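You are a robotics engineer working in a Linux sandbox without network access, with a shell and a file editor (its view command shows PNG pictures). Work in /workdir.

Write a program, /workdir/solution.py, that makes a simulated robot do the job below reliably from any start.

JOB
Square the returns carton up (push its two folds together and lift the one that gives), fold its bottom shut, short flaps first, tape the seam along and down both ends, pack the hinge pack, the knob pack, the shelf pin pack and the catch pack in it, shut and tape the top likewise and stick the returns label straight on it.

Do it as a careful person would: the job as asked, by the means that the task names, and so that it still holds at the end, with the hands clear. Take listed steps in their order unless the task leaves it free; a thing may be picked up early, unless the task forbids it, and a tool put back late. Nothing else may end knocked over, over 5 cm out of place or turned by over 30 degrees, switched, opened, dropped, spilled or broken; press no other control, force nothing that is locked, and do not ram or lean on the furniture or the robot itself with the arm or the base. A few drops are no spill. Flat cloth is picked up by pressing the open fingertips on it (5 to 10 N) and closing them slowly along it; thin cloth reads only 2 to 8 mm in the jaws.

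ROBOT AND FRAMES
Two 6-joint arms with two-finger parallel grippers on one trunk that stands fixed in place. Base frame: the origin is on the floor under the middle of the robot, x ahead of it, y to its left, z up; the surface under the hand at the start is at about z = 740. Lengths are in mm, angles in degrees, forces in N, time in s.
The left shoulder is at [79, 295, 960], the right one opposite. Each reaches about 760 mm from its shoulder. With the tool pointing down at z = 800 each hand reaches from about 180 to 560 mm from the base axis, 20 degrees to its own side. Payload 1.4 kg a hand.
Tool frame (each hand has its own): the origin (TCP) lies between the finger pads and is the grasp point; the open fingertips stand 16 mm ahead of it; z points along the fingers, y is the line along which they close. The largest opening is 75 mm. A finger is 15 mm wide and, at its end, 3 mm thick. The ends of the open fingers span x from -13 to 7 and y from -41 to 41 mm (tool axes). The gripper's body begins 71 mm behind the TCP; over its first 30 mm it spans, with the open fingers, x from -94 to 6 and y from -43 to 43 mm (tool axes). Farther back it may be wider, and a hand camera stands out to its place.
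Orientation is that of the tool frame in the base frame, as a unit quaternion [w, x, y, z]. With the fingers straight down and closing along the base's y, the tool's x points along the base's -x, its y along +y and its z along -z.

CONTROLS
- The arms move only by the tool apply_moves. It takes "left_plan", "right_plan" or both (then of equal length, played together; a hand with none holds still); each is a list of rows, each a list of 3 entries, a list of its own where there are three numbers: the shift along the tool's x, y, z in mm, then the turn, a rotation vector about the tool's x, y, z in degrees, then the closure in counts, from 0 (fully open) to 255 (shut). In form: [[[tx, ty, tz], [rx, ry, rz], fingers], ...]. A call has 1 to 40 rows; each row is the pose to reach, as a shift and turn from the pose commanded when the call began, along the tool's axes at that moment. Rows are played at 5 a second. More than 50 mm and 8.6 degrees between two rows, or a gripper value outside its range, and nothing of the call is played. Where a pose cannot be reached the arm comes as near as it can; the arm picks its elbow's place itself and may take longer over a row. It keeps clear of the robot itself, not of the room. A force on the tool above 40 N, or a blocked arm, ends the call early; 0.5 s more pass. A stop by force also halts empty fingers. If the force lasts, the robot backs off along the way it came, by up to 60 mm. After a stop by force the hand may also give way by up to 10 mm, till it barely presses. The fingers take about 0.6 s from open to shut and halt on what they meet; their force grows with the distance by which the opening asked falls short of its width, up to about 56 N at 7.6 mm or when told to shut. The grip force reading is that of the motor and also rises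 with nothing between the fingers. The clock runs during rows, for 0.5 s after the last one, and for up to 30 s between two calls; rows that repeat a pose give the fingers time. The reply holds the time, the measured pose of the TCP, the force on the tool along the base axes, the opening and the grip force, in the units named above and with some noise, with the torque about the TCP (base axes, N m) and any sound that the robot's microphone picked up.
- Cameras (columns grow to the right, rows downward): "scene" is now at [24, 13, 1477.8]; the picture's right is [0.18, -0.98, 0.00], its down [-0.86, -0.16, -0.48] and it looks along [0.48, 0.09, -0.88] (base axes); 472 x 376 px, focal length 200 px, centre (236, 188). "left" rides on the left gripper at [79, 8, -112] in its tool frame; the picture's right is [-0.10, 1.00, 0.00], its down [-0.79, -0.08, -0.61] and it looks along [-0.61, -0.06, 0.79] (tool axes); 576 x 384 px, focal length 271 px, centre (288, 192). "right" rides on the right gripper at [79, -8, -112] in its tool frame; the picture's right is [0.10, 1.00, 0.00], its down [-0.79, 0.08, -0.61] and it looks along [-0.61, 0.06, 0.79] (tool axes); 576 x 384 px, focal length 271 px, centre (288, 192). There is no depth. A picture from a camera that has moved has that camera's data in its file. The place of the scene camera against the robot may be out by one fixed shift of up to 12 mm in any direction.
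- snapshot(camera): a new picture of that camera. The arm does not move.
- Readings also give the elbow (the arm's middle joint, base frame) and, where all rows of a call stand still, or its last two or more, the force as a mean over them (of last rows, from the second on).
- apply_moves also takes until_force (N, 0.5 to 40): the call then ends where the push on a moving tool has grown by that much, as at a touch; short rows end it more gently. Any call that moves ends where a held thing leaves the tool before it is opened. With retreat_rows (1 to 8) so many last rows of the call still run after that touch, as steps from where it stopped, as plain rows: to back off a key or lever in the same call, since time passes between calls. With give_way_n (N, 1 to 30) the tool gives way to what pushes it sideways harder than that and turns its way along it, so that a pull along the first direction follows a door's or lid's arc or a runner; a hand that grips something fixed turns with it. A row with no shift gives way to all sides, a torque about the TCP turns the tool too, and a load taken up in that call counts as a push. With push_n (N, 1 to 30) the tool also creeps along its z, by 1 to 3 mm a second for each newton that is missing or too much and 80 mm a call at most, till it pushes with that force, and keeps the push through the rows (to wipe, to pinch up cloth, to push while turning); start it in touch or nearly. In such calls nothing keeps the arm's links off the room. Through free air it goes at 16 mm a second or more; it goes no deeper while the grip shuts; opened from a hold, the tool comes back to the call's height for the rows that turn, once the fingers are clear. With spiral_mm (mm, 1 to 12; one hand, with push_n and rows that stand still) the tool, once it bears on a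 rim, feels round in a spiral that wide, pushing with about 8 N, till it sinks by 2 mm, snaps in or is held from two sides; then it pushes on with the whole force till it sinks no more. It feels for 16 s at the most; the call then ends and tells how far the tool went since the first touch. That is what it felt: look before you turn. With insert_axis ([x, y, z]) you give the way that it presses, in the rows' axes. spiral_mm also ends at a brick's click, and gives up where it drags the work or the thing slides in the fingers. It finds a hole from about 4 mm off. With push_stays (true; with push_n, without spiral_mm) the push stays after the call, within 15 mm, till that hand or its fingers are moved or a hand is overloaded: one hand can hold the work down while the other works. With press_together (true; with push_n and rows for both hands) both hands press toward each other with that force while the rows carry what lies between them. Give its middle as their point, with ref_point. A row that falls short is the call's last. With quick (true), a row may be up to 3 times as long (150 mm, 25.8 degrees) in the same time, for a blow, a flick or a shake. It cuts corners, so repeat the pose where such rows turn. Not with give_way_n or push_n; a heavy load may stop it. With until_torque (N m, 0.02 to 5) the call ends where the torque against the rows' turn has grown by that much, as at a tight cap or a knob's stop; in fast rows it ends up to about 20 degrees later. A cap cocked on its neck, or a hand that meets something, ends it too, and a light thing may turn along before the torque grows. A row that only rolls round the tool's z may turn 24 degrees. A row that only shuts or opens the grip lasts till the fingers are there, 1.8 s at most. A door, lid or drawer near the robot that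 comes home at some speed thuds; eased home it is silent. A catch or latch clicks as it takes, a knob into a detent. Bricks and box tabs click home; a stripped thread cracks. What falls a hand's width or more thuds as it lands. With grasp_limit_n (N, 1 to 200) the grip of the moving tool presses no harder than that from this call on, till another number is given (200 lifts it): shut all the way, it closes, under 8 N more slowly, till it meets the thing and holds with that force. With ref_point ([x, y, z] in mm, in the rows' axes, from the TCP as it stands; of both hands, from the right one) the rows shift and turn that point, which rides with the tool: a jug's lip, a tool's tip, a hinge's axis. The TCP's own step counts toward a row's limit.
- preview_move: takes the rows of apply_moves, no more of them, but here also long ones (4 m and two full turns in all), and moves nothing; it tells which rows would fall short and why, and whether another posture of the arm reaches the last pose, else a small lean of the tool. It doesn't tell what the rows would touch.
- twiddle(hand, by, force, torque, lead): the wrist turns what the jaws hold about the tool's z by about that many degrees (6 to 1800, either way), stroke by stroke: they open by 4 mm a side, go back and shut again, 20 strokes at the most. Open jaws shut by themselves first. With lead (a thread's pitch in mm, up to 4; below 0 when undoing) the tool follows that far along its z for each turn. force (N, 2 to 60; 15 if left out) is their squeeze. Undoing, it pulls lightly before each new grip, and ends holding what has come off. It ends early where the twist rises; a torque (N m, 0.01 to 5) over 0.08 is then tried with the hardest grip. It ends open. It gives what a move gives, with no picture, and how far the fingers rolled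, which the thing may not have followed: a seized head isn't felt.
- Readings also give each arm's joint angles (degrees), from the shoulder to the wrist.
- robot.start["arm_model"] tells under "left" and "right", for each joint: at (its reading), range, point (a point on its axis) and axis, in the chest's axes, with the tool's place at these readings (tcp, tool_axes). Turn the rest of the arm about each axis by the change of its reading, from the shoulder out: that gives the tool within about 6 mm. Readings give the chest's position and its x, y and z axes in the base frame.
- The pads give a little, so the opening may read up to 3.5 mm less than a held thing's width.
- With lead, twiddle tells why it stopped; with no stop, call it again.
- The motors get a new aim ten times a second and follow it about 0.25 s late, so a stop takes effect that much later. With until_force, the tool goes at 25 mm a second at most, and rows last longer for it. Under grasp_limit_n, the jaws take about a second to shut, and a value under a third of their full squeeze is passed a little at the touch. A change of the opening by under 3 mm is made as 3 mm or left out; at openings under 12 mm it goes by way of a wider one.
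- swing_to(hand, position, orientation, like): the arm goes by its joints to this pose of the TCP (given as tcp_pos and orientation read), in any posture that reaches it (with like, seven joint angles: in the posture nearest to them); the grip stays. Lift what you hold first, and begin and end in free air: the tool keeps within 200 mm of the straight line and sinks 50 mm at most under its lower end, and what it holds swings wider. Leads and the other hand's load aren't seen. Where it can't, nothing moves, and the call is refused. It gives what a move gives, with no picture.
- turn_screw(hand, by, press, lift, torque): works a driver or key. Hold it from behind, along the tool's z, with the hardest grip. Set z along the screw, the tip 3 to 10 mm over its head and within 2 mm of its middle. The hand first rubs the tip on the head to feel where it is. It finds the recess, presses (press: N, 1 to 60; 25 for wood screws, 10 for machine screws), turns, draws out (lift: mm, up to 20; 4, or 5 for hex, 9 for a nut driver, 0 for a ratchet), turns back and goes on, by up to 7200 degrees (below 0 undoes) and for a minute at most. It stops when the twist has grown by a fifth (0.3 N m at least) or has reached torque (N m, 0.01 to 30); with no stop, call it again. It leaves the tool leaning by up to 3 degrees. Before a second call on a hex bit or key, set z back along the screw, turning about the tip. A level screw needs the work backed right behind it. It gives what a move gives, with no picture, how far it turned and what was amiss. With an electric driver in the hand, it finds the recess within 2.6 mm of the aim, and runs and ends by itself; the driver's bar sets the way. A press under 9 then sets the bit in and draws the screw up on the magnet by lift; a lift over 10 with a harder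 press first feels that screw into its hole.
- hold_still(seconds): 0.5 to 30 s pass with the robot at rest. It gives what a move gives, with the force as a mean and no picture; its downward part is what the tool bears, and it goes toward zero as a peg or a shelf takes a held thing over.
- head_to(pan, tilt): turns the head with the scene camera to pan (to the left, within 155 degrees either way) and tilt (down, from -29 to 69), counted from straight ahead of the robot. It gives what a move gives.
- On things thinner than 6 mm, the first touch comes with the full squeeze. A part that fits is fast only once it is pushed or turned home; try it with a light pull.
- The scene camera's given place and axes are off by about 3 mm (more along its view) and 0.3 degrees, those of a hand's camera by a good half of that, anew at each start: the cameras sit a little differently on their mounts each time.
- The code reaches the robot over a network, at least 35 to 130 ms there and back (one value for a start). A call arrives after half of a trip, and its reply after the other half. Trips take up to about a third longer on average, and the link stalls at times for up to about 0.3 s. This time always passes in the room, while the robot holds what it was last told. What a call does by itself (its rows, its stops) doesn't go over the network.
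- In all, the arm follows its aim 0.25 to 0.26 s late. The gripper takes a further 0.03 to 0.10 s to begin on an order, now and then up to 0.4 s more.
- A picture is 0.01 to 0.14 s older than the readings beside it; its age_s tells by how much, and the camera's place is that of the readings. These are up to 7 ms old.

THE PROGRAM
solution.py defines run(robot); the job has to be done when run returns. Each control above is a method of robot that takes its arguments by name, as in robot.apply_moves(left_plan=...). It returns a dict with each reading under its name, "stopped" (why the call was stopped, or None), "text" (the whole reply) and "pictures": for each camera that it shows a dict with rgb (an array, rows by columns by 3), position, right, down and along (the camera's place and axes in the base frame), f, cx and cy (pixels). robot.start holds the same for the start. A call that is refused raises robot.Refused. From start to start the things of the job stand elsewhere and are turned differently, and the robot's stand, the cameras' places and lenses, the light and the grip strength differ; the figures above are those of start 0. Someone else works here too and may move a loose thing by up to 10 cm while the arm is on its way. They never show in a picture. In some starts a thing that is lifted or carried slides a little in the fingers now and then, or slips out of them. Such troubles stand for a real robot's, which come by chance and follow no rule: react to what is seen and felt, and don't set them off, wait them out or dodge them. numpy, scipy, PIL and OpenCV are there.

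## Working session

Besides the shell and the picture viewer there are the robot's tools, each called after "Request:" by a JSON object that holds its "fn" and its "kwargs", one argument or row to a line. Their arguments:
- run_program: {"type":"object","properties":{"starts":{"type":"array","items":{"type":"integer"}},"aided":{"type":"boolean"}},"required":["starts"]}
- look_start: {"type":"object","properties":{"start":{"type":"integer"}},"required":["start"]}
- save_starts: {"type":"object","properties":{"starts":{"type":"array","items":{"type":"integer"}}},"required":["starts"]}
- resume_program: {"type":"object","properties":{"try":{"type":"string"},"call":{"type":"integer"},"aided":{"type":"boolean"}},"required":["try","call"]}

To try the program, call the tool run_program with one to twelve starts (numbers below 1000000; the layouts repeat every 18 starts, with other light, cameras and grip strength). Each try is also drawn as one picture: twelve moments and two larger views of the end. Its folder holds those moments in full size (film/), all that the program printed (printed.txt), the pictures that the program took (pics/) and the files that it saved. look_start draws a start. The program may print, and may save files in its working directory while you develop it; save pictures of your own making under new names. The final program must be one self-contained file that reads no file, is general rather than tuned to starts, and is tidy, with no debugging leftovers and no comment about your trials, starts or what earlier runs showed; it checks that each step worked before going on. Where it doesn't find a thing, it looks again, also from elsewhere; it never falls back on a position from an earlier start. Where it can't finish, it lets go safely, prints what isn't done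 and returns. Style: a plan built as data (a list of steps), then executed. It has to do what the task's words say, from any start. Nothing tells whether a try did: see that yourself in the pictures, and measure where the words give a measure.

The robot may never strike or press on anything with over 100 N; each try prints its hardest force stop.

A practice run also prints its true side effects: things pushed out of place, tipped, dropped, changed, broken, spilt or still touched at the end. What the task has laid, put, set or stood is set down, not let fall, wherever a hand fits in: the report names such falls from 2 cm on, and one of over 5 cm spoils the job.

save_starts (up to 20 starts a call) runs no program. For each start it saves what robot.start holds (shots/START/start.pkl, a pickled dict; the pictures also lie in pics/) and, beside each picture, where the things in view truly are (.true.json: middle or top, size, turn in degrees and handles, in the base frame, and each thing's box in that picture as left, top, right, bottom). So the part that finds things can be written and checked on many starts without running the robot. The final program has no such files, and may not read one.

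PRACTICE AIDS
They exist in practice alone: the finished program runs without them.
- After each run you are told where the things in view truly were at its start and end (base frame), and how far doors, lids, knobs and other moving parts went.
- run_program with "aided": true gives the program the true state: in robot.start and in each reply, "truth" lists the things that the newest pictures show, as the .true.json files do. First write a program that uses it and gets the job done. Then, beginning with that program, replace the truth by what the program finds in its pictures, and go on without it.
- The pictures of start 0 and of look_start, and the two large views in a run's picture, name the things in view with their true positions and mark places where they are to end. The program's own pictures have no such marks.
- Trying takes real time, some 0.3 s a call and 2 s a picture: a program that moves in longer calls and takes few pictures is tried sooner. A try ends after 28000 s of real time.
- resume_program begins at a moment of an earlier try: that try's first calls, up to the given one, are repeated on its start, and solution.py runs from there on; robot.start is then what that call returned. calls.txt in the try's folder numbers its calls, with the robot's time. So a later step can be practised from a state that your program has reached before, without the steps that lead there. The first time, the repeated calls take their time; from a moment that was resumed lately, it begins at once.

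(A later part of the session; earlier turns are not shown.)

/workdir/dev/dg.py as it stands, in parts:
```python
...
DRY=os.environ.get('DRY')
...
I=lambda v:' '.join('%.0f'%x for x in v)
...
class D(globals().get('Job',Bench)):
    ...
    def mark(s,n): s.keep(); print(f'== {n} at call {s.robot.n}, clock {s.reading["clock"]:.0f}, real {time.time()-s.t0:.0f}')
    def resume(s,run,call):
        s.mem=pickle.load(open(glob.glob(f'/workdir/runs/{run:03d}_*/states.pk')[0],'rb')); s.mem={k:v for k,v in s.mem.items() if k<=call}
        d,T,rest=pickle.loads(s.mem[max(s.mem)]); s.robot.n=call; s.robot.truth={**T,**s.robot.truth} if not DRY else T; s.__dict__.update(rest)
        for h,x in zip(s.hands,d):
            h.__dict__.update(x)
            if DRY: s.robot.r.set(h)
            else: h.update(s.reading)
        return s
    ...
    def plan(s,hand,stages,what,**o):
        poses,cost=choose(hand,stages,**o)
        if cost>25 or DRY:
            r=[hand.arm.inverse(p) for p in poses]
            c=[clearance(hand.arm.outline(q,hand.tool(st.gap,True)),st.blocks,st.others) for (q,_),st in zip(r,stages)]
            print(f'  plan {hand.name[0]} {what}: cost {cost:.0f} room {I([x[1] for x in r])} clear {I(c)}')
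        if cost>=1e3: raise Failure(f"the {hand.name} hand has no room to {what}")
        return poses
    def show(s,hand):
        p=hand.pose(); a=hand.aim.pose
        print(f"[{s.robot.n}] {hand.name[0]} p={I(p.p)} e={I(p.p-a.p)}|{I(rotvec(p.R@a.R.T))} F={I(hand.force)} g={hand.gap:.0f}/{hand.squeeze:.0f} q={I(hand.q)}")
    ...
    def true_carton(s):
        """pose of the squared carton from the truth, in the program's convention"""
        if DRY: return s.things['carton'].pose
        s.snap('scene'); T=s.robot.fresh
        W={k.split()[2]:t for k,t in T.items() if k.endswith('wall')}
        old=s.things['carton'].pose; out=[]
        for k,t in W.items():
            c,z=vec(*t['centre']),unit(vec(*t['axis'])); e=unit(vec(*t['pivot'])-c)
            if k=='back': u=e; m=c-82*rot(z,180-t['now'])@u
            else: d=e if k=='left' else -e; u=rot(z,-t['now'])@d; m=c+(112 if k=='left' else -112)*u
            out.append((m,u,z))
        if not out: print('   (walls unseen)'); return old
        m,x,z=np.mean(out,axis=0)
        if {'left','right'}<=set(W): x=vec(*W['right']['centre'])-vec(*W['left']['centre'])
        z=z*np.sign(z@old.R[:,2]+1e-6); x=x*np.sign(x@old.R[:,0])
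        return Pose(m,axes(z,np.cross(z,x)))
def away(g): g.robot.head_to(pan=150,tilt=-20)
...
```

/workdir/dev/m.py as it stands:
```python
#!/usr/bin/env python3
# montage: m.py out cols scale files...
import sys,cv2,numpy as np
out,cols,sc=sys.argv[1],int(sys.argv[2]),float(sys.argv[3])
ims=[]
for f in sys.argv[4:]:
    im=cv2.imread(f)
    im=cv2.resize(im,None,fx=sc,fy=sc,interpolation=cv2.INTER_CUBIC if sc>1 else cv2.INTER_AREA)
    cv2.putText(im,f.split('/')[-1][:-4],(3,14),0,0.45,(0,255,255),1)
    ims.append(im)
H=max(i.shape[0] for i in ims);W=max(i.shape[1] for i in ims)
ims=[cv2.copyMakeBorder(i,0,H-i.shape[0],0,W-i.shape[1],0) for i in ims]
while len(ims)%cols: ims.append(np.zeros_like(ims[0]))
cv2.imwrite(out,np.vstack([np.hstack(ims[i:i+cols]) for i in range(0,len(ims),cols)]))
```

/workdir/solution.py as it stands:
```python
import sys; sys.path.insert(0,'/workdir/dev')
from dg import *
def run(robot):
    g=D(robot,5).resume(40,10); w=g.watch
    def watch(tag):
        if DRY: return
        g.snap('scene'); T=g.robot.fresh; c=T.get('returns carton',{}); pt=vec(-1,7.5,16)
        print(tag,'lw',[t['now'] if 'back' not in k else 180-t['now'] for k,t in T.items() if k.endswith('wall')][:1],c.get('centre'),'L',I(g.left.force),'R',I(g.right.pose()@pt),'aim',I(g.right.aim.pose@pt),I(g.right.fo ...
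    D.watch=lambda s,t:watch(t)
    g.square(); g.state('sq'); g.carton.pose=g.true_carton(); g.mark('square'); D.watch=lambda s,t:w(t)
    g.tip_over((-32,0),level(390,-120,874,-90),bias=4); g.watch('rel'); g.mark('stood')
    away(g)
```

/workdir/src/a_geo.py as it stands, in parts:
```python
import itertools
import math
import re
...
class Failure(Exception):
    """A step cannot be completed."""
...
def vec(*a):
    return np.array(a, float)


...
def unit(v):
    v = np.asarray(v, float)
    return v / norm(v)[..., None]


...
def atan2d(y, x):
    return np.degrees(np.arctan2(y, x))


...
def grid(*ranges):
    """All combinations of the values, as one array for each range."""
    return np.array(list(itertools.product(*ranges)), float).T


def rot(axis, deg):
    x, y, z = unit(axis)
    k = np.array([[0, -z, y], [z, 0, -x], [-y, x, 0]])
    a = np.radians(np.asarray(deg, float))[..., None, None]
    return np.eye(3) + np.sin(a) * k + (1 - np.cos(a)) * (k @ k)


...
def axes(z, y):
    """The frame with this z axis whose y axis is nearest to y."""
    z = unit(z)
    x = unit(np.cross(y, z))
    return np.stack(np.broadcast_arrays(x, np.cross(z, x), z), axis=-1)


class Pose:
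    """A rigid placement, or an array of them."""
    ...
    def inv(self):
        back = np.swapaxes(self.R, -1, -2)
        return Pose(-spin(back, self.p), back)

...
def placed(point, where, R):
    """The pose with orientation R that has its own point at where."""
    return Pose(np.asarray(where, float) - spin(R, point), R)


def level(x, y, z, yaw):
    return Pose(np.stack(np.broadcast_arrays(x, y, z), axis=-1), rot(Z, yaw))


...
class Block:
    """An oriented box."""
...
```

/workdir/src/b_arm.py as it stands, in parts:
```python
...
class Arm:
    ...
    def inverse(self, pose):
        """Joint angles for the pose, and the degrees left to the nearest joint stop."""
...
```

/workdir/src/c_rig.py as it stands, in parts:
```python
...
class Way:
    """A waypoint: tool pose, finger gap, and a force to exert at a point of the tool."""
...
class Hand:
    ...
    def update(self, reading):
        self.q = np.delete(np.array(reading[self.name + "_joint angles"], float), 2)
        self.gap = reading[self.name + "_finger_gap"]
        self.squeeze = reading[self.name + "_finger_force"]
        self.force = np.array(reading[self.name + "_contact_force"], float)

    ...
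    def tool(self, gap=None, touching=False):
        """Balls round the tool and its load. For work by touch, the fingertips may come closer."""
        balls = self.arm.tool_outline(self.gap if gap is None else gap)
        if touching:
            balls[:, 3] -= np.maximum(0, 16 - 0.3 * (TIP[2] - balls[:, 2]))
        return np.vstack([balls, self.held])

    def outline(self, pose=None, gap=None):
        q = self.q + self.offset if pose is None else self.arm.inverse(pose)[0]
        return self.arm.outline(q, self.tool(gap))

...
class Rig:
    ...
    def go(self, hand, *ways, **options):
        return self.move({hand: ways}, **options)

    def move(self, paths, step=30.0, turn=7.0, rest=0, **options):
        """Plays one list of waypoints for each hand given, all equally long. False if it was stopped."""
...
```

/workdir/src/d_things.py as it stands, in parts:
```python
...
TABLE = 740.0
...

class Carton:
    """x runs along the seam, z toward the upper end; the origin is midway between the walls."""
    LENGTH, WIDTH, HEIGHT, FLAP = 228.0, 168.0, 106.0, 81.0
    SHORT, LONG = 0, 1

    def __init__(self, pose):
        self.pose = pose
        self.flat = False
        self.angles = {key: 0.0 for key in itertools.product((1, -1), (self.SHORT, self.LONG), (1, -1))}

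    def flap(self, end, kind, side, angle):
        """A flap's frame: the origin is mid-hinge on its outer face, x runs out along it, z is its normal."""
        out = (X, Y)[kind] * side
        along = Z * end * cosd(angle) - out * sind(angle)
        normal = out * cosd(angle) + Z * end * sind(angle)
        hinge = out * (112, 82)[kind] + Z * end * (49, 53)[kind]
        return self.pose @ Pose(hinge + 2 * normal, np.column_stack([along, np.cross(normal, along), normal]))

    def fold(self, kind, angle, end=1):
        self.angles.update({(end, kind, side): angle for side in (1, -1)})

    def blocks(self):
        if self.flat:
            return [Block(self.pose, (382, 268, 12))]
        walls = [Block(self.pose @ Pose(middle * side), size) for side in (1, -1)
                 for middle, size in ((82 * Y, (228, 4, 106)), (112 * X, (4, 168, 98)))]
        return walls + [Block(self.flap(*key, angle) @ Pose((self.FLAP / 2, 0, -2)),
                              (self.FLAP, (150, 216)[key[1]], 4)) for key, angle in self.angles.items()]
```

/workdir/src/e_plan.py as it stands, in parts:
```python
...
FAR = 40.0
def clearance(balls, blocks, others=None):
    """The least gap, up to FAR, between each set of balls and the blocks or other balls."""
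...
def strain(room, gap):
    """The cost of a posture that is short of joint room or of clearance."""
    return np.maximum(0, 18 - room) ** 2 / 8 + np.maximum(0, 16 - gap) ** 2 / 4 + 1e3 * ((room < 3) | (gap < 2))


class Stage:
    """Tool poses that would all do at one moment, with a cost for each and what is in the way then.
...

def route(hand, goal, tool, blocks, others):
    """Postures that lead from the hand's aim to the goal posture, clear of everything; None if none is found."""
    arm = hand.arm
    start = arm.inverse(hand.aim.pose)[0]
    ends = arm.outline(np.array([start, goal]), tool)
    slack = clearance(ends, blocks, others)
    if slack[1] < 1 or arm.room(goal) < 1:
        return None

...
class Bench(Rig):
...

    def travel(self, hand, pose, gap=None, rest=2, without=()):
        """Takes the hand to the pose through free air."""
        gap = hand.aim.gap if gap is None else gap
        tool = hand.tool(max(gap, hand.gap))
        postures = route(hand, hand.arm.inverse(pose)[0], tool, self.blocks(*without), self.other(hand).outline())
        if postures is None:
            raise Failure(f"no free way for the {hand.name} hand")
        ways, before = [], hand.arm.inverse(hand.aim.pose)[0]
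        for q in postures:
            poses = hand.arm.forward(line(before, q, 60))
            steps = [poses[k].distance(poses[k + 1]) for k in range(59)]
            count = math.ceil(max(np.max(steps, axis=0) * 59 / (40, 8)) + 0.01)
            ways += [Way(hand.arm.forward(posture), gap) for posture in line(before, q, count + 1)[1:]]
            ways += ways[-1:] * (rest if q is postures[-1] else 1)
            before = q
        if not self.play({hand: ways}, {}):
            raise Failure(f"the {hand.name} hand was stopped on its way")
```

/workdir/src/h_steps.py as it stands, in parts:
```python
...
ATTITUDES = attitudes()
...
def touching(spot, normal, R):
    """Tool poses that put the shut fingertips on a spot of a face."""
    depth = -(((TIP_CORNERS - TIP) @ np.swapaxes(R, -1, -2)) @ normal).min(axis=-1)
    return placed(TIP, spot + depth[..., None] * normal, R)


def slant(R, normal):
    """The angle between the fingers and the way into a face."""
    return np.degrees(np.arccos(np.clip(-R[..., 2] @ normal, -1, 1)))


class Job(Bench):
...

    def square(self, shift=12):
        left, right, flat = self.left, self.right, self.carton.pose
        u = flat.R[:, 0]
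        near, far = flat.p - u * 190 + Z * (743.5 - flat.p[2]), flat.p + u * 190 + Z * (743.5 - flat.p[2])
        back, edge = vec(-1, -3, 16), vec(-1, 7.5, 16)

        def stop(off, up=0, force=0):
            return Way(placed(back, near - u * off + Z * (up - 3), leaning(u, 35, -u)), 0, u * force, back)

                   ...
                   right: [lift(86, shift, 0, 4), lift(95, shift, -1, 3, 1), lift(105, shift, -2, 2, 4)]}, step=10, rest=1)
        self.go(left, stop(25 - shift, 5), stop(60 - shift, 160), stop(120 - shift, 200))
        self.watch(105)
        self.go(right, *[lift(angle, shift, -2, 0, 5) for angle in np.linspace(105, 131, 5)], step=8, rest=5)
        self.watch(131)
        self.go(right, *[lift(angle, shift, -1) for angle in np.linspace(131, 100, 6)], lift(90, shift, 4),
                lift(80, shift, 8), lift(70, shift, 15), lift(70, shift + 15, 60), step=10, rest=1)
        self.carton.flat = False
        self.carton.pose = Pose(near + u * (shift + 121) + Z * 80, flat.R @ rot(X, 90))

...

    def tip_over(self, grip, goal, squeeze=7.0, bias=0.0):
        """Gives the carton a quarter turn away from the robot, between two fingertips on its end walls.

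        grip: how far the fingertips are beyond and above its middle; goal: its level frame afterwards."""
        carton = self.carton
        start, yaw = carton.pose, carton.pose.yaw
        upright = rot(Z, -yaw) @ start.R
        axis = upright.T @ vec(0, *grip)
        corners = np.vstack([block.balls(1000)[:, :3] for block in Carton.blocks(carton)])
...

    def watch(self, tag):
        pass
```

View /workdir/v/a.png

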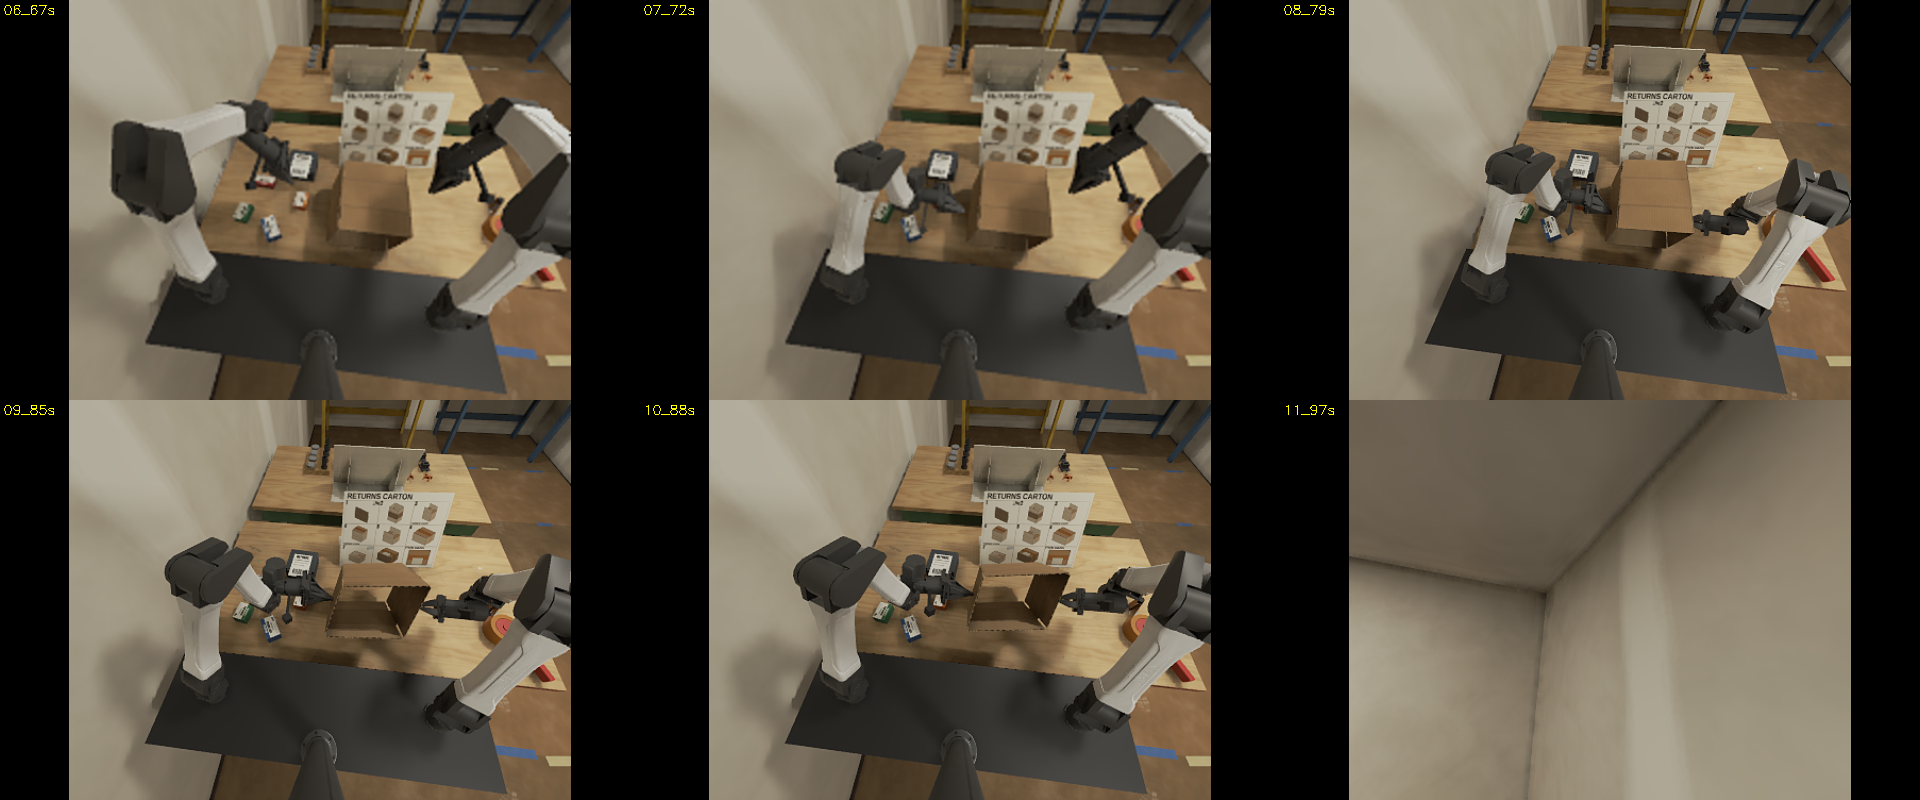

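```bash
cd /workdir; for r in 034 035 036 037; do echo "=== $r"; grep -v "^\[" runs/${r}_start5/log.txt | cut -c1-170 | head -24; done; sed -n 3,40p runs/037_start5/solution.py | cut -c1-220
```

```text
=== 034
air 0 N 1.2 0.2 0.4 Fy 0.6 travel 28.8
perp 0 N 3.4 3.2 3.9 Fy 2.6 travel 20.0
heel15 0 N 7.4 4.0 6.7 Fy 3.4 travel 17.9
nose15 0 N 7.0 5.6 5.8 Fy 4.0 travel 15.4
heel30 0 N 10.8 6.6 7.4 Fy 4.4 travel 14.3
nose30 0 N 13.1 6.5 6.1 Fy 4.7 travel 15.1
side20 0 N 7.0 20.0 3.5 Fy 6.2 travel 15.4
perp 75 N 6.4 14.3 10.9 Fy 8.6 travel 7.9
heel15 75 N 7.5 8.7 10.3 Fy 5.5 travel 14.8
nose15 75 N 8.6 20.1 17.9 Fy 10.6 travel 5.3
heel30 75 N 9.4 8.2 7.5 Fy 4.6 travel 17.1
nose30 75 N 5.3 27.3 26.0 Fy 11.4 travel 5.2
side20 75 N 5.7 9.2 3.4 Fy 4.3 travel 16.1
   ##  bw=178 lw=2 carton:[394, -101, 742] y-90 t0 red tape gun:[398, -488, 769] y-16 t0
=== 035
air 0 N 2.2 1.2 0.3 Ft 1.1 travel 20.3
wall nose20 0 N 8.7 8.9 8.7 Ft 5.5 travel 4.1
flap nose20 0 N 9.8 6.0 9.4 Ft 5.5 travel 3.6
flap perp 0 N 9.9 10.2 8.3 Ft 5.7 travel 3.6
flap heel15 0 N 11.2 10.9 7.6 Ft 5.1 travel 3.8
table nose20 0 N 10.8 5.9 9.5 Ft 5.1 travel 3.1
table perp 0 N 7.4 8.0 8.1 Ft 4.9 travel 3.5
table heel15 0 N 8.9 10.2 8.0 Ft 5.7 travel 3.6
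   ##  bw=178 lw=2 carton:[393, -96, 742] y-90 t0
=== 036
  ## heel 18 -52 4 [394. -18. 823.] [ 391. -242.  823.] 82.4 F [-2.   6.5  1.1] [ 0.3 -7.3 -0.5] p [396. -10. 844.] [ 388. -268.  842.]
  ##    left +x [395. -18. 823.] [ 391. -241.  823.] 82.4 F [-2.9  4.6  2.6] [ 1.4 -5.6 -1.5] p [413.  -9. 848.] [ 388. -267.  842.]
  ##    right +x [402. -17. 823.] [ 407. -241.  824.] 80.9 F [-1.4  5.1  2.2] [-2.4 -1.6  1.2] p [412. -10. 848.] [ 404. -268.  842.]
  ##    back [401. -18. 823.] [ 394. -242.  823.] 80.7 F [ 2.9  4.2 -2.4] [ 1.4 -4.  -2. ] p [394.  -9. 841.] [ 391. -268.  842.]
  ## heel 18 -52 10 [403. -13. 823.] [ 398. -237.  823.] 79.8 F [-0.2 11.5  2.9] [-0.9 -8.3 -0.1] p [405.  -7. 847.] [ 395. -262.  842.]
  ##    left +x [410.  -3. 815.] [ 393. -226.  826.] 57.5 F [-2.7  4.2  2.2] [-0.1 -2.9 -0.6] p [414. -12. 853.] [ 390. -258.  842.]
  ##    right +x [406.  -3. 814.] [ 404. -226.  831.] 54.8 F [-1.   2.5  1.6] [-2.1 -0.7  0.9] p [412. -14. 855.] [ 405. -257.  843.]
  ##    back [390.  -2. 812.] [ 390. -225.  830.] 52.3 F [ 1.3  0.3 -1.8] [ 0.7 -2.8 -2.9] p [396. -15. 853.] [ 391. -256.  842.]
  !! room left -1.8
  !! room left -1.3
  ## heel 18 -90 6 [396.   7. 816.] [ 400. -216.  815.] 62.5 F [-1.3  6.2 -0.4] [-0.9 -3.2  0.5] p [395.   7. 840.] [ 399. -249.  832.]
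  !! room left -1.4
  ##    left +x [413.   6. 816.] [ 397. -217.  815.] 63.4 F [-1.4  5.6  0.7] [ 1.  -5.7 -1.8] p [411.   7. 841.] [ 395. -248.  832.]
  ##    right +x [413.   7. 816.] [ 413. -216.  815.] 63.2 F [-2.9  5.7  0.8] [-1.9 -3.5  1.2] p [412.   6. 842.] [ 412. -248.  832.]
  !! room left -1.0
  ##    back [397.   7. 814.] [ 399. -216.  816.] 58.3 F [ 1.6  4.2 -2.3] [ 1.1 -4.8 -3.9] p [396.   5. 840.] [ 398. -247.  829.]
  !! room left -1.8
  ## heel 18 -20 6 [396.  12. 816.] [ 402. -211.  814.] 63.0 F [-2.9  8.   1.2] [ 0.7 -8.  -1.7] p [396.  12. 841.] [ 399. -243.  830.]
  ##    left +x [413.  12. 815.] [ 403. -211.  814.] 61.7 F [-4.5  5.9  1.4] [ 1.7 -5.9 -2.3] p [412.  12. 840.] [ 399. -243.  830.]
  ##    right +x [413.  13. 815.] [ 419. -210.  817.] 60.8 F [-3.2  5.8  1.3] [-1.4 -2.3  0.4] p [413.  13. 841.] [ 416. -242.  832.]
  ##    back [398.  12. 814.] [ 402. -211.  820.] 57.4 F [ 3.9  0.5 -0.8] [ 1.7 -4.2 -2.7] p [398.  11. 840.] [ 400. -242.  831.]
=== 037
    TEXT ['the right forearm leant on something, up to 6 N'] 
    TEXT ['the right forearm leant on something, up to 8 N'] 
18 -20 0 t 48.5 hand 12 wall 0.0 lw 81.8 F 2.8 2.5 q [ 28.  31. 127. -27.  41. -52.]
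  !! room left -2.4
  !! room left -2.1
  !! room left -0.6
18 -80 0 t 58.1 hand 13 wall 13.0 lw 81.9 F 4.3 1.8 q [ 30.  49. 143. -84.  48. -91.]
18 -52 0 t 66.6 hand -14 wall 0.0 lw 81.5 F 3.8 2.7 q [ 27.  34. 141. -52.  41. -77.]
18 -52 20 t 74.6 hand -11 wall 0.0 lw 81.6 F 3.6 4.2 q [ 26.  30. 142. -49.  42. -77.]
30 -52 0 t 82.9 hand -13 wall 0.0 lw 81.9 F 2.3 3.1 q [ 30.  28. 147. -51.  57. -76.]
5 -52 0 t 91.6 hand -12 wall -11.0 lw 81.7 F 3.1 3.5 q [ 17.  41. 138. -55.  22. -81.]
30 -20 0 t 100.4 hand -15 wall 0.0 lw 82.7 F 3.8 1.7 q [ 25.  21. 134. -12.  49. -60.]
40 -20 0 t 108.6 hand -16 wall 0.0 lw 82.0 F 2.1 1.7 q [ 28.  18. 131.  -2.  60. -60.]
18 -35 0 t 117.3 hand -10 wall -1.0 lw 82.0 F 2.3 0.9 q [ 18.  26. 145. -40.  37. -69.]
18 -20 0 t 125.7 hand -12 wall 0.0 lw 85.1 F 4.4 3.6 q [ 15.  25. 138. -21.  33. -64.]
def run(robot):
    g=DRig(robot,5).resume(30,12); g.verbose=False
    def walls():
        g.snap('scene'); t=g.robot.truth; return [vec(*t[f'returns carton {s} wall']['centre']) for s in HANDS]+[t['returns carton left wall']['now']]
    F=3
    for i,(gam,phi,oz) in enumerate(((18,-20,0),(18,-80,0),(18,-52,0),(18,-52,20),(30,-52,0),(5,-52,0),(30,-20,0),(40,-20,0),(18,-35,0),(18,-20,0))):
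        a,b,lw=walls(); sg=90-lw
        M=Pose((a+b)/2,rot(Z,heading(a-b)-90)); T=Turn(M,phi,(0,oz),gam,S=rot(X,sg))
        def W(M,f=0,d=-1):
            w=T.ways(M,f,d,d); w['left'].gap=0; return w
        seq(g,[W(M,0,12)],rest=3); seq(g,[W(M),W(M,F)],step=6,rest=2); a0,b,lw=walls(); p0=g.left.pose().p; f0=g.left.force[1]
        s=1 if a0[0]<397 else -1
        g.go('left',W(M+X*12*s,F)['left'],step=5,rest=2); a1,b,lw=walls(); g.snap('left',f'L{i}')
        print(gam,phi,oz,'t',g.reading['clock'],'hand',round((g.left.pose().p-p0)[0]),'wall',(a1-a0)[0],'lw',lw,'F',f0,g.left.force[1],'q',g.left.q.round())
        M=Pose((a1+b)/2,rot(Z,heading(a1-b)-90))
        seq(g,[W(M),W(M,0,12)],step=6,rest=1)
    robot.head_to(pan=150,tilt=-20)
```

```bash
cd /workdir; python3 - <<'E'
s=open('src/d_things.py').read()
a=s.index("class Carton:")
s=s[:a]+'''class Carton:
    """x runs along the seam, z toward the upper end; the origin is midway between the walls.

    lean is the angle by which it is out of square, with the wall at +y shifted toward +x."""
    LENGTH, WIDTH, HEIGHT, FLAP = 228.0, 168.0, 106.0, 81.0
    SHORT, LONG = 0, 1
    SPAN = (150, 216)

    def __init__(self, pose, lean=0.0):
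        self.pose, self.lean = pose, lean
        self.flat = False
        self.angles = {key: 0.0 for key in itertools.product((1, -1), (self.SHORT, self.LONG), (1, -1))}

    def at(self, pose):
        twin = copy.deepcopy(self)
        twin.pose = pose
        return twin

    def wall(self, kind, side):
        """A wall's frame: the origin is in its middle, x is the carton's z, z its outward normal."""
        slanted = rot(Z, -self.lean)
        out = side * (slanted @ X, Y)[kind]
        middle = side * (110 * X, slanted @ Y * 80)[kind] + 2 * out
        return self.pose @ Pose(middle, np.column_stack([Z, np.cross(out, Z), out]))

    def flap(self, end, kind, side, angle=None):
        """A flap's frame: the origin is mid-hinge, x runs out along it, z is its outward normal."""
        angle = self.angles[end, kind, side] if angle is None else angle
        return self.wall(kind, side) @ Pose(X * end * (49, 53)[kind], rot(Z, 90 - 90 * end) @ rot(Y, angle))

    def fold(self, kind, angle, end=1):
        self.angles.update({(end, kind, side): angle for side in (1, -1)})

    def blocks(self, *without):
        if self.flat:
            return [Block(self.pose, (382, 268, 12))]
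        walls = [Block(self.wall(kind, side), ((98, 164, 4), (106, 224, 4))[kind])
                 for kind in (self.SHORT, self.LONG) for side in (1, -1)]
        return walls + [Block(self.flap(*key) @ Pose(X * self.FLAP / 2), (self.FLAP, self.SPAN[key[1]], 4))
                        for key in self.angles if key not in without]
'''
open('src/d_things.py','w').write(s)
s=open('src/a_geo.py').read().replace("import itertools\n","import copy\nimport itertools\n"); open('src/a_geo.py','w').write(s)

s=open('src/e_plan.py').read()
a=s.index("def route(")
s=s[:a]+'''def choose_all(hand, stages, keep=150):
    """The one index that suits all the stages best, as for a grip that is kept, and its cost."""
    postures = [[hand.arm.inverse(stage.poses + shift) for shift in stage.shifts] for stage in stages]
    rooms = [np.min([room for _, room in shifted], axis=0) for shifted in postures]
    cost = sum(stage.cost for stage in stages) + strain(np.min(rooms, axis=0), FAR)
    best = np.argsort(cost)[:keep]
    gaps = [clearance(hand.arm.outline(q[best], hand.tool(stage.gap, touching=True)), stage.blocks, stage.others)
            for stage, shifted in zip(stages, postures) for q, _ in shifted]
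    cost = cost[best] + strain(90, np.min(gaps, axis=0))
    return best[cost.argmin()], cost.min()


'''+s[a:]
s=s.replace('''    def travel(self, hand, pose''','''    def plan_grip(self, stages, what, hands=None):
        """The hand and its poses that suit all the stages best."""
        (index, cost), hand = min(((choose_all(hand, stages), hand) for hand in hands or self.hands),
                                  key=lambda option: option[0][1])
        if cost >= 1e3:
            raise Failure(f"no hand has room to {what}")
        return hand, [stage.poses[index] for stage in stages]

    def travel(self, hand, pose''')
open('src/e_plan.py','w').write(s)

s=open('src/h_steps.py').read()
a=s.index("    def tip_over(")
s=s[:a]+'''    def stand_up(self, goal):
        """Takes the lying carton by the flap on top of its near end and stands it at the goal, that end up."""
        carton, key = self.carton, (1, Carton.LONG, 1)
        hinge = carton.pose.inv() @ carton.flap(*key).p
        start, yaw = carton.pose @ hinge, carton.pose.yaw
        foot = hinge * (1, -1, 0) - Z * 134

        def tilted(angle, turn=goal.yaw):
            return rot(Z, turn) @ rot(X, 90 - angle)

        def rolled(angle):
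            return placed(foot, goal @ foot, tilted(angle)) @ hinge

        high = TABLE + 256
        over = vec(*rolled(70)[:2], high)
        path = [(start + Z * 8, 2, yaw), (start + Z * 50, 17, yaw), (vec(*start[:2], high), 48, yaw),
                (over, 70, goal.yaw), (rolled(70) - Z * 2, 70, goal.yaw), (rolled(80) - Z * 2, 80, goal.yaw),
                (rolled(90), 90, goal.yaw)]
        first, last, along, slew, side = grid((5, 15, 25), (75, 85, 95), range(-60, 61, 20), range(-60, 61, 10), (1, -1))
        grips = placed(TIP, (Carton.FLAP - 24) * X + along[:, None] * Y, rot(Z, slew) @ axes(-X, side[:, None] * Z))
        stages = []
        for (point, angle, turn), part in zip(path, (0, 0.3, 0.65, 1, 1, 1, 1)):
            twin = carton.at(placed(hinge, point, tilted(angle, turn)))
            poses = twin.flap(*key, angle - first - (last - first) * part) @ grips
            stages.append(Stage(poses, 0, self.blocks("carton") + twin.blocks(key)))
        stages[0].cost = first ** 2 / 60 + (last - 92) ** 2 / 40 + along ** 2 / 600 + slew ** 2 / 600
        for stage, shift in ((stages[0], carton.pose.R[:, 2] * 45 - Z * 12), (stages[-1], Z * 45)):
            stage.gap, stage.shifts = 40, [np.zeros(3), shift]
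        hand, poses = self.plan_grip(stages, "stand the carton up")
        self.travel(hand, poses[0] + stages[0].shifts[1], 44)
        self.go(hand, poses[0] - Z * 12, step=12, rest=2)
        self.go(hand, Way(poses[0], 20), Way(gap=0), step=4, rest=4)
        self.watch("pinched")
        hand.weight = 1.9
        for pose in poses[1:]:
            self.go(hand, pose, step=12, turn=4, rest=2)
            self.watch("up")
        hand.weight = 0.0
        self.go(hand, Way(gap=40), rest=4)
        self.go(hand, poses[-1] + Z * 45, step=15)
        carton.pose = goal

'''+s[a:]
s=s.replace("        self.carton.pose = Pose(near + u * (shift + 121) + Z * 80, flat.R @ rot(X, 90))","        self.carton.pose, self.carton.lean = Pose(near + u * (shift + 125) + Z * 79, flat.R @ rot(X, 90)), 11")
s=s.replace("    def square(self, shift=12):","    def square(self, shift=12):")
open('src/h_steps.py','w').write(s)

s=open('dev/dg.py').read()
s=s.replace('''    def show(s,hand):''','''    def plan_grip(s,stages,what,hands=None):
        for hand in hands or s.hands:
            i,cost=choose_all(hand,stages)
            r=[hand.arm.inverse(st.poses[i]) for st in stages]
            c=[clearance(hand.arm.outline(q,hand.tool(st.gap,True)),st.blocks,st.others) for (q,_),st in zip(r,stages)]
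            print(f'  grip {hand.name[0]} {what}: cost {cost:.0f} room {I([x[1] for x in r])} clear {I(c)} z0 {I(stages[0].poses[i].R[:,2]*10)} y0 {I(stages[0].poses[i].R[:,1]*10)} q {I(r[0][0])} .. {I(r[-1][0])}')
        return super().plan_grip(stages,what,hands)
    def show(s,hand):''')
s=s.replace('''        if {'left','right'}<=set(W): x=''','''        t=list(W.items())[0]; lw=180-t[1]['now'] if t[0]=='back' else t[1]['now']; s.lw=lw
        if {'left','right'}<=set(W): x=''')
s=s.replace('''        return Pose(m,axes(z,np.cross(z,x)))''','''        P=Pose(m,axes(z,np.cross(z,x))); k,t=list(W.items())[0]; c=vec(*t['centre']); e=unit(vec(*t['pivot'])-c)
        if k!='back': s.things['carton'].lean=atan2d(e@P.R[:,0]*np.sign(e@P.R[:,1]),abs(e@P.R[:,1]))
        return P''')
open('dev/dg.py','w').write(s)
E
cat > solution.py <<'E'
import sys; sys.path.insert(0,'/workdir/dev')
from dg import *
def run(robot):
    g=D(robot,5).resume(46,38); c=g.carton; g.things['carton']=Carton(c.pose if not DRY else Pose((391,-120,822),rot(Z,-91)@rot(X,90)),11)
    g.carton.pose=g.true_carton(); print(g.carton.lean)
    g.stand_up(level(390,-120,874,-75)); g.watch('rel'); g.mark('stood')
    away(g)
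E
./dr | tail -5
```

```text
11
  grip l stand the carton up: cost 36 room 29 45 63 52 57 54 50 clear 30 33 28 29 29 25 22 z0 4 -9 -2 y0 4 -0 9 q 68 15 146 -58 94 -67 .. 34 31 79 19 53 -20
  grip r stand the carton up: cost 49 room 8 32 36 12 18 21 24 clear 38 40 40 40 40 40 40 z0 9 3 -4 y0 -4 0 -9 q 69 -32 167 -12 133 -57 .. 23 21 77 64 72 -82
== stood at call 49, clock 25, real 1
```

Request:
{"fn": "resume_program", "kwargs": {
  "try": "046_start5",
  "call": 38,
  "aided": true
}}

```text
start 5: the program ran to its end; ended at 99 s after 21 calls; force stops 0; side effects: none; picture: runs/047_start5/film.png
truly, at the start (base frame, mm): returns carton middle [393.0, -97.0, 742.0], turned -90.0 degrees; hinge pack middle [292.0, 218.0, 760.0], turned 31.0 degrees; returns carton inside top [346.0, -97.0, 823.0], turned -90.0 degrees; knob pack middle [344.0, 339.0, 759.0], turned 170.0 degrees; shelf pin pack middle [500.0, 291.0, 755.0], turned 85.0 degrees; catch pack middle [422.0, 123.0, 757.0], turned 173.0 degrees; returns label middle [558.0, 144.0, 815.0], turned -94.0 degrees; returns carton left bottom flap middle [304.0, -67.0, 748.0], turned to 0.0 degrees (shut 90.0, open 0.0); returns carton front bottom flap middle [300.0, -97.0, 742.0], turned to 0.0 degrees (shut 90.0, open 0.0); returns carton left wall middle [394.0, -67.0, 748.0], turned to 2.0 degrees (shut 90.0, open 0.0); returns carton back bottom flap middle [299.0, -257.0, 751.0], turned to 0.0 degrees (shut 90.0, open 0.0); returns carton back wall middle [393.0, -257.0, 751.0], turned to 178.0 degrees (shut 90.0, open 0.0); returns carton left top flap middle [483.0, -67.0, 748.0], turned to 0.0 degrees (shut 90.0, open 0.0); returns carton front top flap middle [487.0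, -97.0, 742.0], turned to 0.0 degrees (shut 90.0, open 0.0); returns carton back top flap middle [487.0, -257.0, 751.0], turned to 0.0 degrees (shut 90.0, open 0.0); label feeder middle [583.0, 142.0, 777.0], turned -94.0 degrees
truly, at the end (base frame, mm): returns carton middle [295.0, -131.0, 874.0], turned -74.0 degrees; hinge pack middle [292.0, 218.0, 760.0], turned 31.0 degrees; returns carton inside top [374.0, -109.0, 921.0], turned -74.0 degrees; knob pack middle [344.0, 339.0, 759.0], turned 170.0 degrees; shelf pin pack middle [500.0, 291.0, 755.0], turned 85.0 degrees; catch pack middle [422.0, 123.0, 757.0], turned 173.0 degrees; returns label middle [558.0, 144.0, 815.0], turned -94.0 degrees; returns carton right bottom flap middle [407.0, -237.0, 964.0], turned to -0.0 degrees (shut 90.0, open 0.0); returns carton back bottom flap middle [459.0, -128.0, 968.0], turned to -0.5 degrees (shut 90.0, open 0.0); returns carton right wall middle [407.0, -237.0, 874.0], turned to 75.0 degrees (shut 90.0, open 0.0); returns carton left bottom flap middle [347.0, -22.0, 964.0], turned to 0.0 degrees (shut 90.0, open 0.0); returns carton back wall middle [459.0, -128.0, 874.0], turned to 105.0 degrees (shut 90.0, open 0.0); returns carton front bottom flap middle [296.0, -131.0, 968.0], turned to 0.3 degrees (shut 90.0, open 0.0); returns carton right top flap middle [407.0, -237.0, 784.0], turned to -0.0 degrees (shut 90.0, open 0.0); returns carton left wall middle [347.0, -22.0, 874.0], turned to 75.0 degrees (shut 90.0, open 0.0); returns carton back top flap middle [458.0, -128.0, 780.0], turned to 1.8 degrees (shut 90.0, open 0.0)
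truly, parts that move: returns carton left bottom flap turns from 90 (shut) to 0 (open) degrees: 0 at the start, 0 to 0 on the way, 0 at the end; returns carton front bottom flap turns from 90 (shut) to 0 (open) degrees: 0 at the start, 0 to 0.3 on the way, 0.3 at the end; returns carton left wall turns from 90 (shut) to 0 (open) degrees: 2 at the start, 2 to 132.1 on the way, 75 at the end; returns carton back bottom flap turns from 90 (shut) to 0 (open) degrees: 0 at the start, -7.8 to 3.3 on the way, -0.5 at the end; returns carton back wall turns from 90 (shut) to 0 (open) degrees: 178 at the start, 47.9 to 178 on the way, 105 at the end; returns carton left top flap turns from 90 (shut) to 0 (open) degrees: 0 at the start, 0 to 1.7 on the way, 1.3 at the end; returns carton front top flap turns from 90 (shut) to 0 (open) degrees: 0 at the start, 0 to 0 on the way, 0 at the end; returns carton back top flap turns from 90 (shut) to 0 (open) degrees: 0 at the start, 0 to 2.7 on the way, 1.8 at the end
```

```bash
cd /workdir; ./lg; d=$(ls -d runs/* | tail -1); python3 dev/m.py v/a.png 4 .8 $d/film/0[4-9]* $d/film/1*
```

```text
/workdir/runs/047_start5
12.591171417398389
  grip l stand the carton up: cost 32 room 32 49 65 46 53 48 44 clear 38 40 39 40 40 35 28 z0 4 -9 -2 y0 4 -0 9 q 69 18 141 -56 95 -67 .. 36 35 73 20 54 -19
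  grip r stand the carton up: cost 45 room 8 32 36 11 18 21 23 clear 38 40 40 40 40 40 40 z0 9 3 -4 y0 -4 0 -9 q 68 -33 167 -12 132 -58 .. 22 21 78 65 72 -83
   ## 43 pinched mid 407 -122 831 yaw -91 z -100 2 9 dz -5 lw 78.2 F 1 -2 -0 | -2 0 -1 bb=-5
   ## 45 up mid 385 -130 863 yaw -93 z -91 4 40 dz -0 lw 76.7 F -1 -1 -1 | -1 0 0 bb=-8
   ## 47 up mid 319 -126 896 yaw -92 z -53 3 85 dz 3 lw 76.6 F -2 2 -2 | -1 0 -1 
   ## 49 up mid 333 -136 908 yaw -75 z -12 -2 99 dz 3 lw 75.2 F -5 3 -3 | -1 1 1 
   ## 51 up mid 328 -133 882 yaw -75 z -9 -3 100 dz -1 lw 75.1 F -0 -0 0 | -1 1 0 
   ## 53 up mid 350 -129 875 yaw -75 z -1 -0 -100 dz -1 lw 75.0 F -5 3 1 | -1 1 1 
   ## 55 up mid 380 -127 886 yaw -75 z -18 -5 -98 dz 0 lw 75.0 F -2 4 8 | -1 1 -1 
   ## 58 rel mid 377 -129 874 yaw -74 z 0 0 100 dz 0 lw 75.0 F -2 1 -2 | -1 1 0 
== stood at call 58, clock 96, real 36
```

View /workdir/v/a.png

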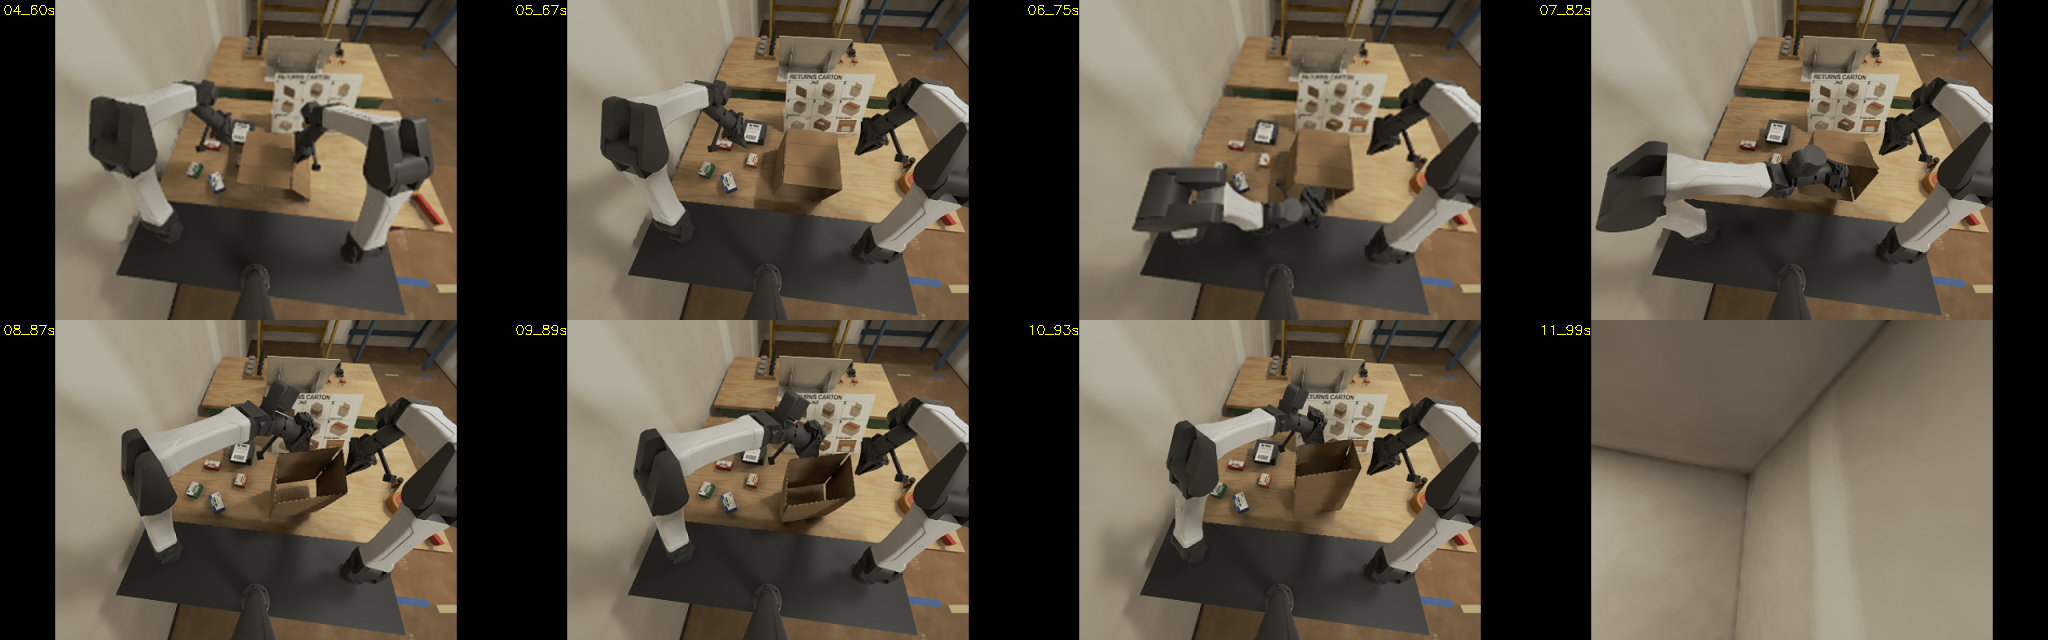

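```bash
cd /workdir; python3 - <<'E'
s=open('src/h_steps.py').read()
a=s.index("    def watch(")
s=s[:a]+'''    # ------------------------------------------------------------ folding flaps

    def flap_path(self, hand, kind, side, angles, offset=0.0, reach=58.0, gap=0.0, keep_out=()):
        """Waypoints for the fingertips on a flap of the upper end as it is folded through the angles."""
        stages, normals = [], []
        for angle in angles:
            twin = self.carton.at(self.carton.pose)
            twin.fold(kind, max(angle, 0))
            flap = twin.flap(1, kind, side, angle)
            normal = flap.R[:, 2]
            R = ATTITUDES[slant(ATTITUDES, normal) < 75]
            poses = touching(flap @ vec(reach, offset * side, 2), normal, R)
            stages.append(Stage(poses, slant(R, normal) ** 2 / 300,
                                self.blocks("carton") + twin.blocks() + list(keep_out), gap))
            normals.append(normal)
        poses = self.plan(hand, stages, "fold the flaps")
        return [Way(pose, gap, -normal * np.interp(angle, (0, 30), (0, 290 / reach)), TIP)
                for pose, normal, angle in zip(poses, normals, angles)]

    def fold_short(self):
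        carton, angles = self.carton, (-20, 0, 25, 50, 75, 100, 116, 132)
        paths = {hand: self.flap_path(hand, Carton.SHORT, side, angles,
                                      keep_out=[Block(carton.pose @ Pose((-side * 195, 0, 300)), (400, 900, 400))])
                 for hand, side in ((self.left, -1), (self.right, 1))}
        for hand, path in paths.items():
            self.travel(hand, path[0].pose, 0, rest=0)
        for k in range(1, len(angles)):
            self.move({hand: path[k:k + 1] for hand, path in paths.items()}, step=10, rest=2)
            self.watch(angles[k])
        self.move({hand: [Way(way.pose, at=TIP) for way in path[-2:3:-1]] for hand, path in paths.items()}, step=10)
        self.move({hand: [path[4].pose + Z * 40] for hand, path in paths.items()}, step=15)
        carton.fold(Carton.SHORT, 90)

'''+s[a:]
open('src/h_steps.py','w').write(s)
E
cat > solution.py <<'E'
import sys; sys.path.insert(0,'/workdir/dev')
from dg import *
def run(robot):
    g=D(robot,5).resume(47,58)
    g.carton.pose=g.true_carton() if not DRY else level(377,-129,874,-74); print(g.carton.lean); g.carton.lean=8
    g.fold_short(); g.watch('rel'); g.mark('short')
    away(g)
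E
./dr | tail -5
```

```text
16.308970884736755
  plan l fold the flaps: cost 33 room 30 32 49 62 57 62 65 53 clear 37 16 16 16 16 16 16 8
  plan r fold the flaps: cost 32 room 18 20 30 45 52 56 54 57 clear 34 16 16 16 16 15 14 8
== short at call 69, clock 20, real 4
```

Request:
{"fn": "resume_program", "kwargs": {
  "try": "047_start5",
  "call": 58,
  "aided": true
}}

```text
start 5: the program ran to its end; ended at 125 s after 21 calls; force stops 0; side effects: returns back bottom is still touched; picture: runs/048_start5/film.png
truly, at the start (base frame, mm): returns carton middle [393.0, -97.0, 742.0], turned -90.0 degrees; hinge pack middle [292.0, 218.0, 760.0], turned 31.0 degrees; returns carton inside top [346.0, -97.0, 823.0], turned -90.0 degrees; knob pack middle [344.0, 339.0, 759.0], turned 170.0 degrees; shelf pin pack middle [500.0, 291.0, 755.0], turned 85.0 degrees; catch pack middle [422.0, 123.0, 757.0], turned 173.0 degrees; returns label middle [558.0, 144.0, 815.0], turned -94.0 degrees; returns carton left bottom flap middle [304.0, -67.0, 748.0], turned to 0.0 degrees (shut 90.0, open 0.0); returns carton front bottom flap middle [300.0, -97.0, 742.0], turned to 0.0 degrees (shut 90.0, open 0.0); returns carton left wall middle [394.0, -67.0, 748.0], turned to 2.0 degrees (shut 90.0, open 0.0); returns carton back bottom flap middle [299.0, -257.0, 751.0], turned to 0.0 degrees (shut 90.0, open 0.0); returns carton back wall middle [393.0, -257.0, 751.0], turned to 178.0 degrees (shut 90.0, open 0.0); returns carton left top flap middle [483.0, -67.0, 748.0], turned to 0.0 degrees (shut 90.0, open 0.0); returns carton front top flap middle [487.0, -97.0, 742.0], turned to 0.0 degrees (shut 90.0, open 0.0); returns carton back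 top flap middle [487.0, -257.0, 751.0], turned to 0.0 degrees (shut 90.0, open 0.0); label feeder middle [583.0, 142.0, 777.0], turned -94.0 degrees
truly, at the end (base frame, mm): returns carton middle [298.0, -190.0, 874.0], turned 17.0 degrees; hinge pack middle [292.0, 218.0, 760.0], turned 31.0 degrees; shelf pin pack middle [500.0, 291.0, 755.0], turned 85.0 degrees; catch pack middle [422.0, 123.0, 757.0], turned 173.0 degrees; returns label middle [558.0, 144.0, 815.0], turned -94.0 degrees; returns carton back bottom flap middle [391.0, -63.0, 975.0], turned to 0.7 degrees (shut 90.0, open 0.0); returns carton front bottom flap middle [301.0, -197.0, 967.0], turned to 0.3 degrees (shut 90.0, open 0.0); returns carton right bottom flap middle [452.0, -98.0, 967.0], turned to 0.7 degrees (shut 90.0, open 0.0); returns carton back wall middle [389.0, -55.0, 882.0], turned to 141.9 degrees (shut 90.0, open 0.0); returns carton left bottom flap middle [240.0, -161.0, 968.0], turned to 0.8 degrees (shut 90.0, open 0.0); returns carton right wall middle [451.0, -91.0, 878.0], turned to 38.1 degrees (shut 90.0, open 0.0); returns carton left wall middle [237.0, -154.0, 878.0], turned to 38.1 degrees (shut 90.0, open 0.0); returns carton back top flap middle [386.0, -47.0, 788.0], turned to -1.3 degrees (shut 90.0, open 0.0); returns carton left top flap middle [235.0, -147.0, 788.0], turned to 0.9 degrees (shut 90.0, open 0.0); label feeder middle [583.0, 142.0, 777.0], turned -94.0 degrees; carton leaflet middle [745.0, -219.0, 873.0], turned -85.0 degrees
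truly, parts that move: returns carton left bottom flap turns from 90 (shut) to 0 (open) degrees: 0 at the start, 0 to 3.1 on the way, 0.8 at the end; returns carton front bottom flap turns from 90 (shut) to 0 (open) degrees: 0 at the start, -2.3 to 0.3 on the way, 0.3 at the end; returns carton left wall turns from 90 (shut) to 0 (open) degrees: 2 at the start, 2 to 78.7 on the way, 38.1 at the end; returns carton back bottom flap turns from 90 (shut) to 0 (open) degrees: 0 at the start, -7.8 to 3.3 on the way, 0.7 at the end; returns carton back wall turns from 90 (shut) to 0 (open) degrees: 178 at the start, 101.3 to 178 on the way, 141.9 at the end; returns carton left top flap turns from 90 (shut) to 0 (open) degrees: 0 at the start, 0 to 1.3 on the way, 0.9 at the end; returns carton front top flap turns from 90 (shut) to 0 (open) degrees: 0 at the start, 0 to 0 on the way, 0 at the end; returns carton back top flap turns from 90 (shut) to 0 (open) degrees: 0 at the start, -2 to 2.7 on the way, -1.3 at the end
```

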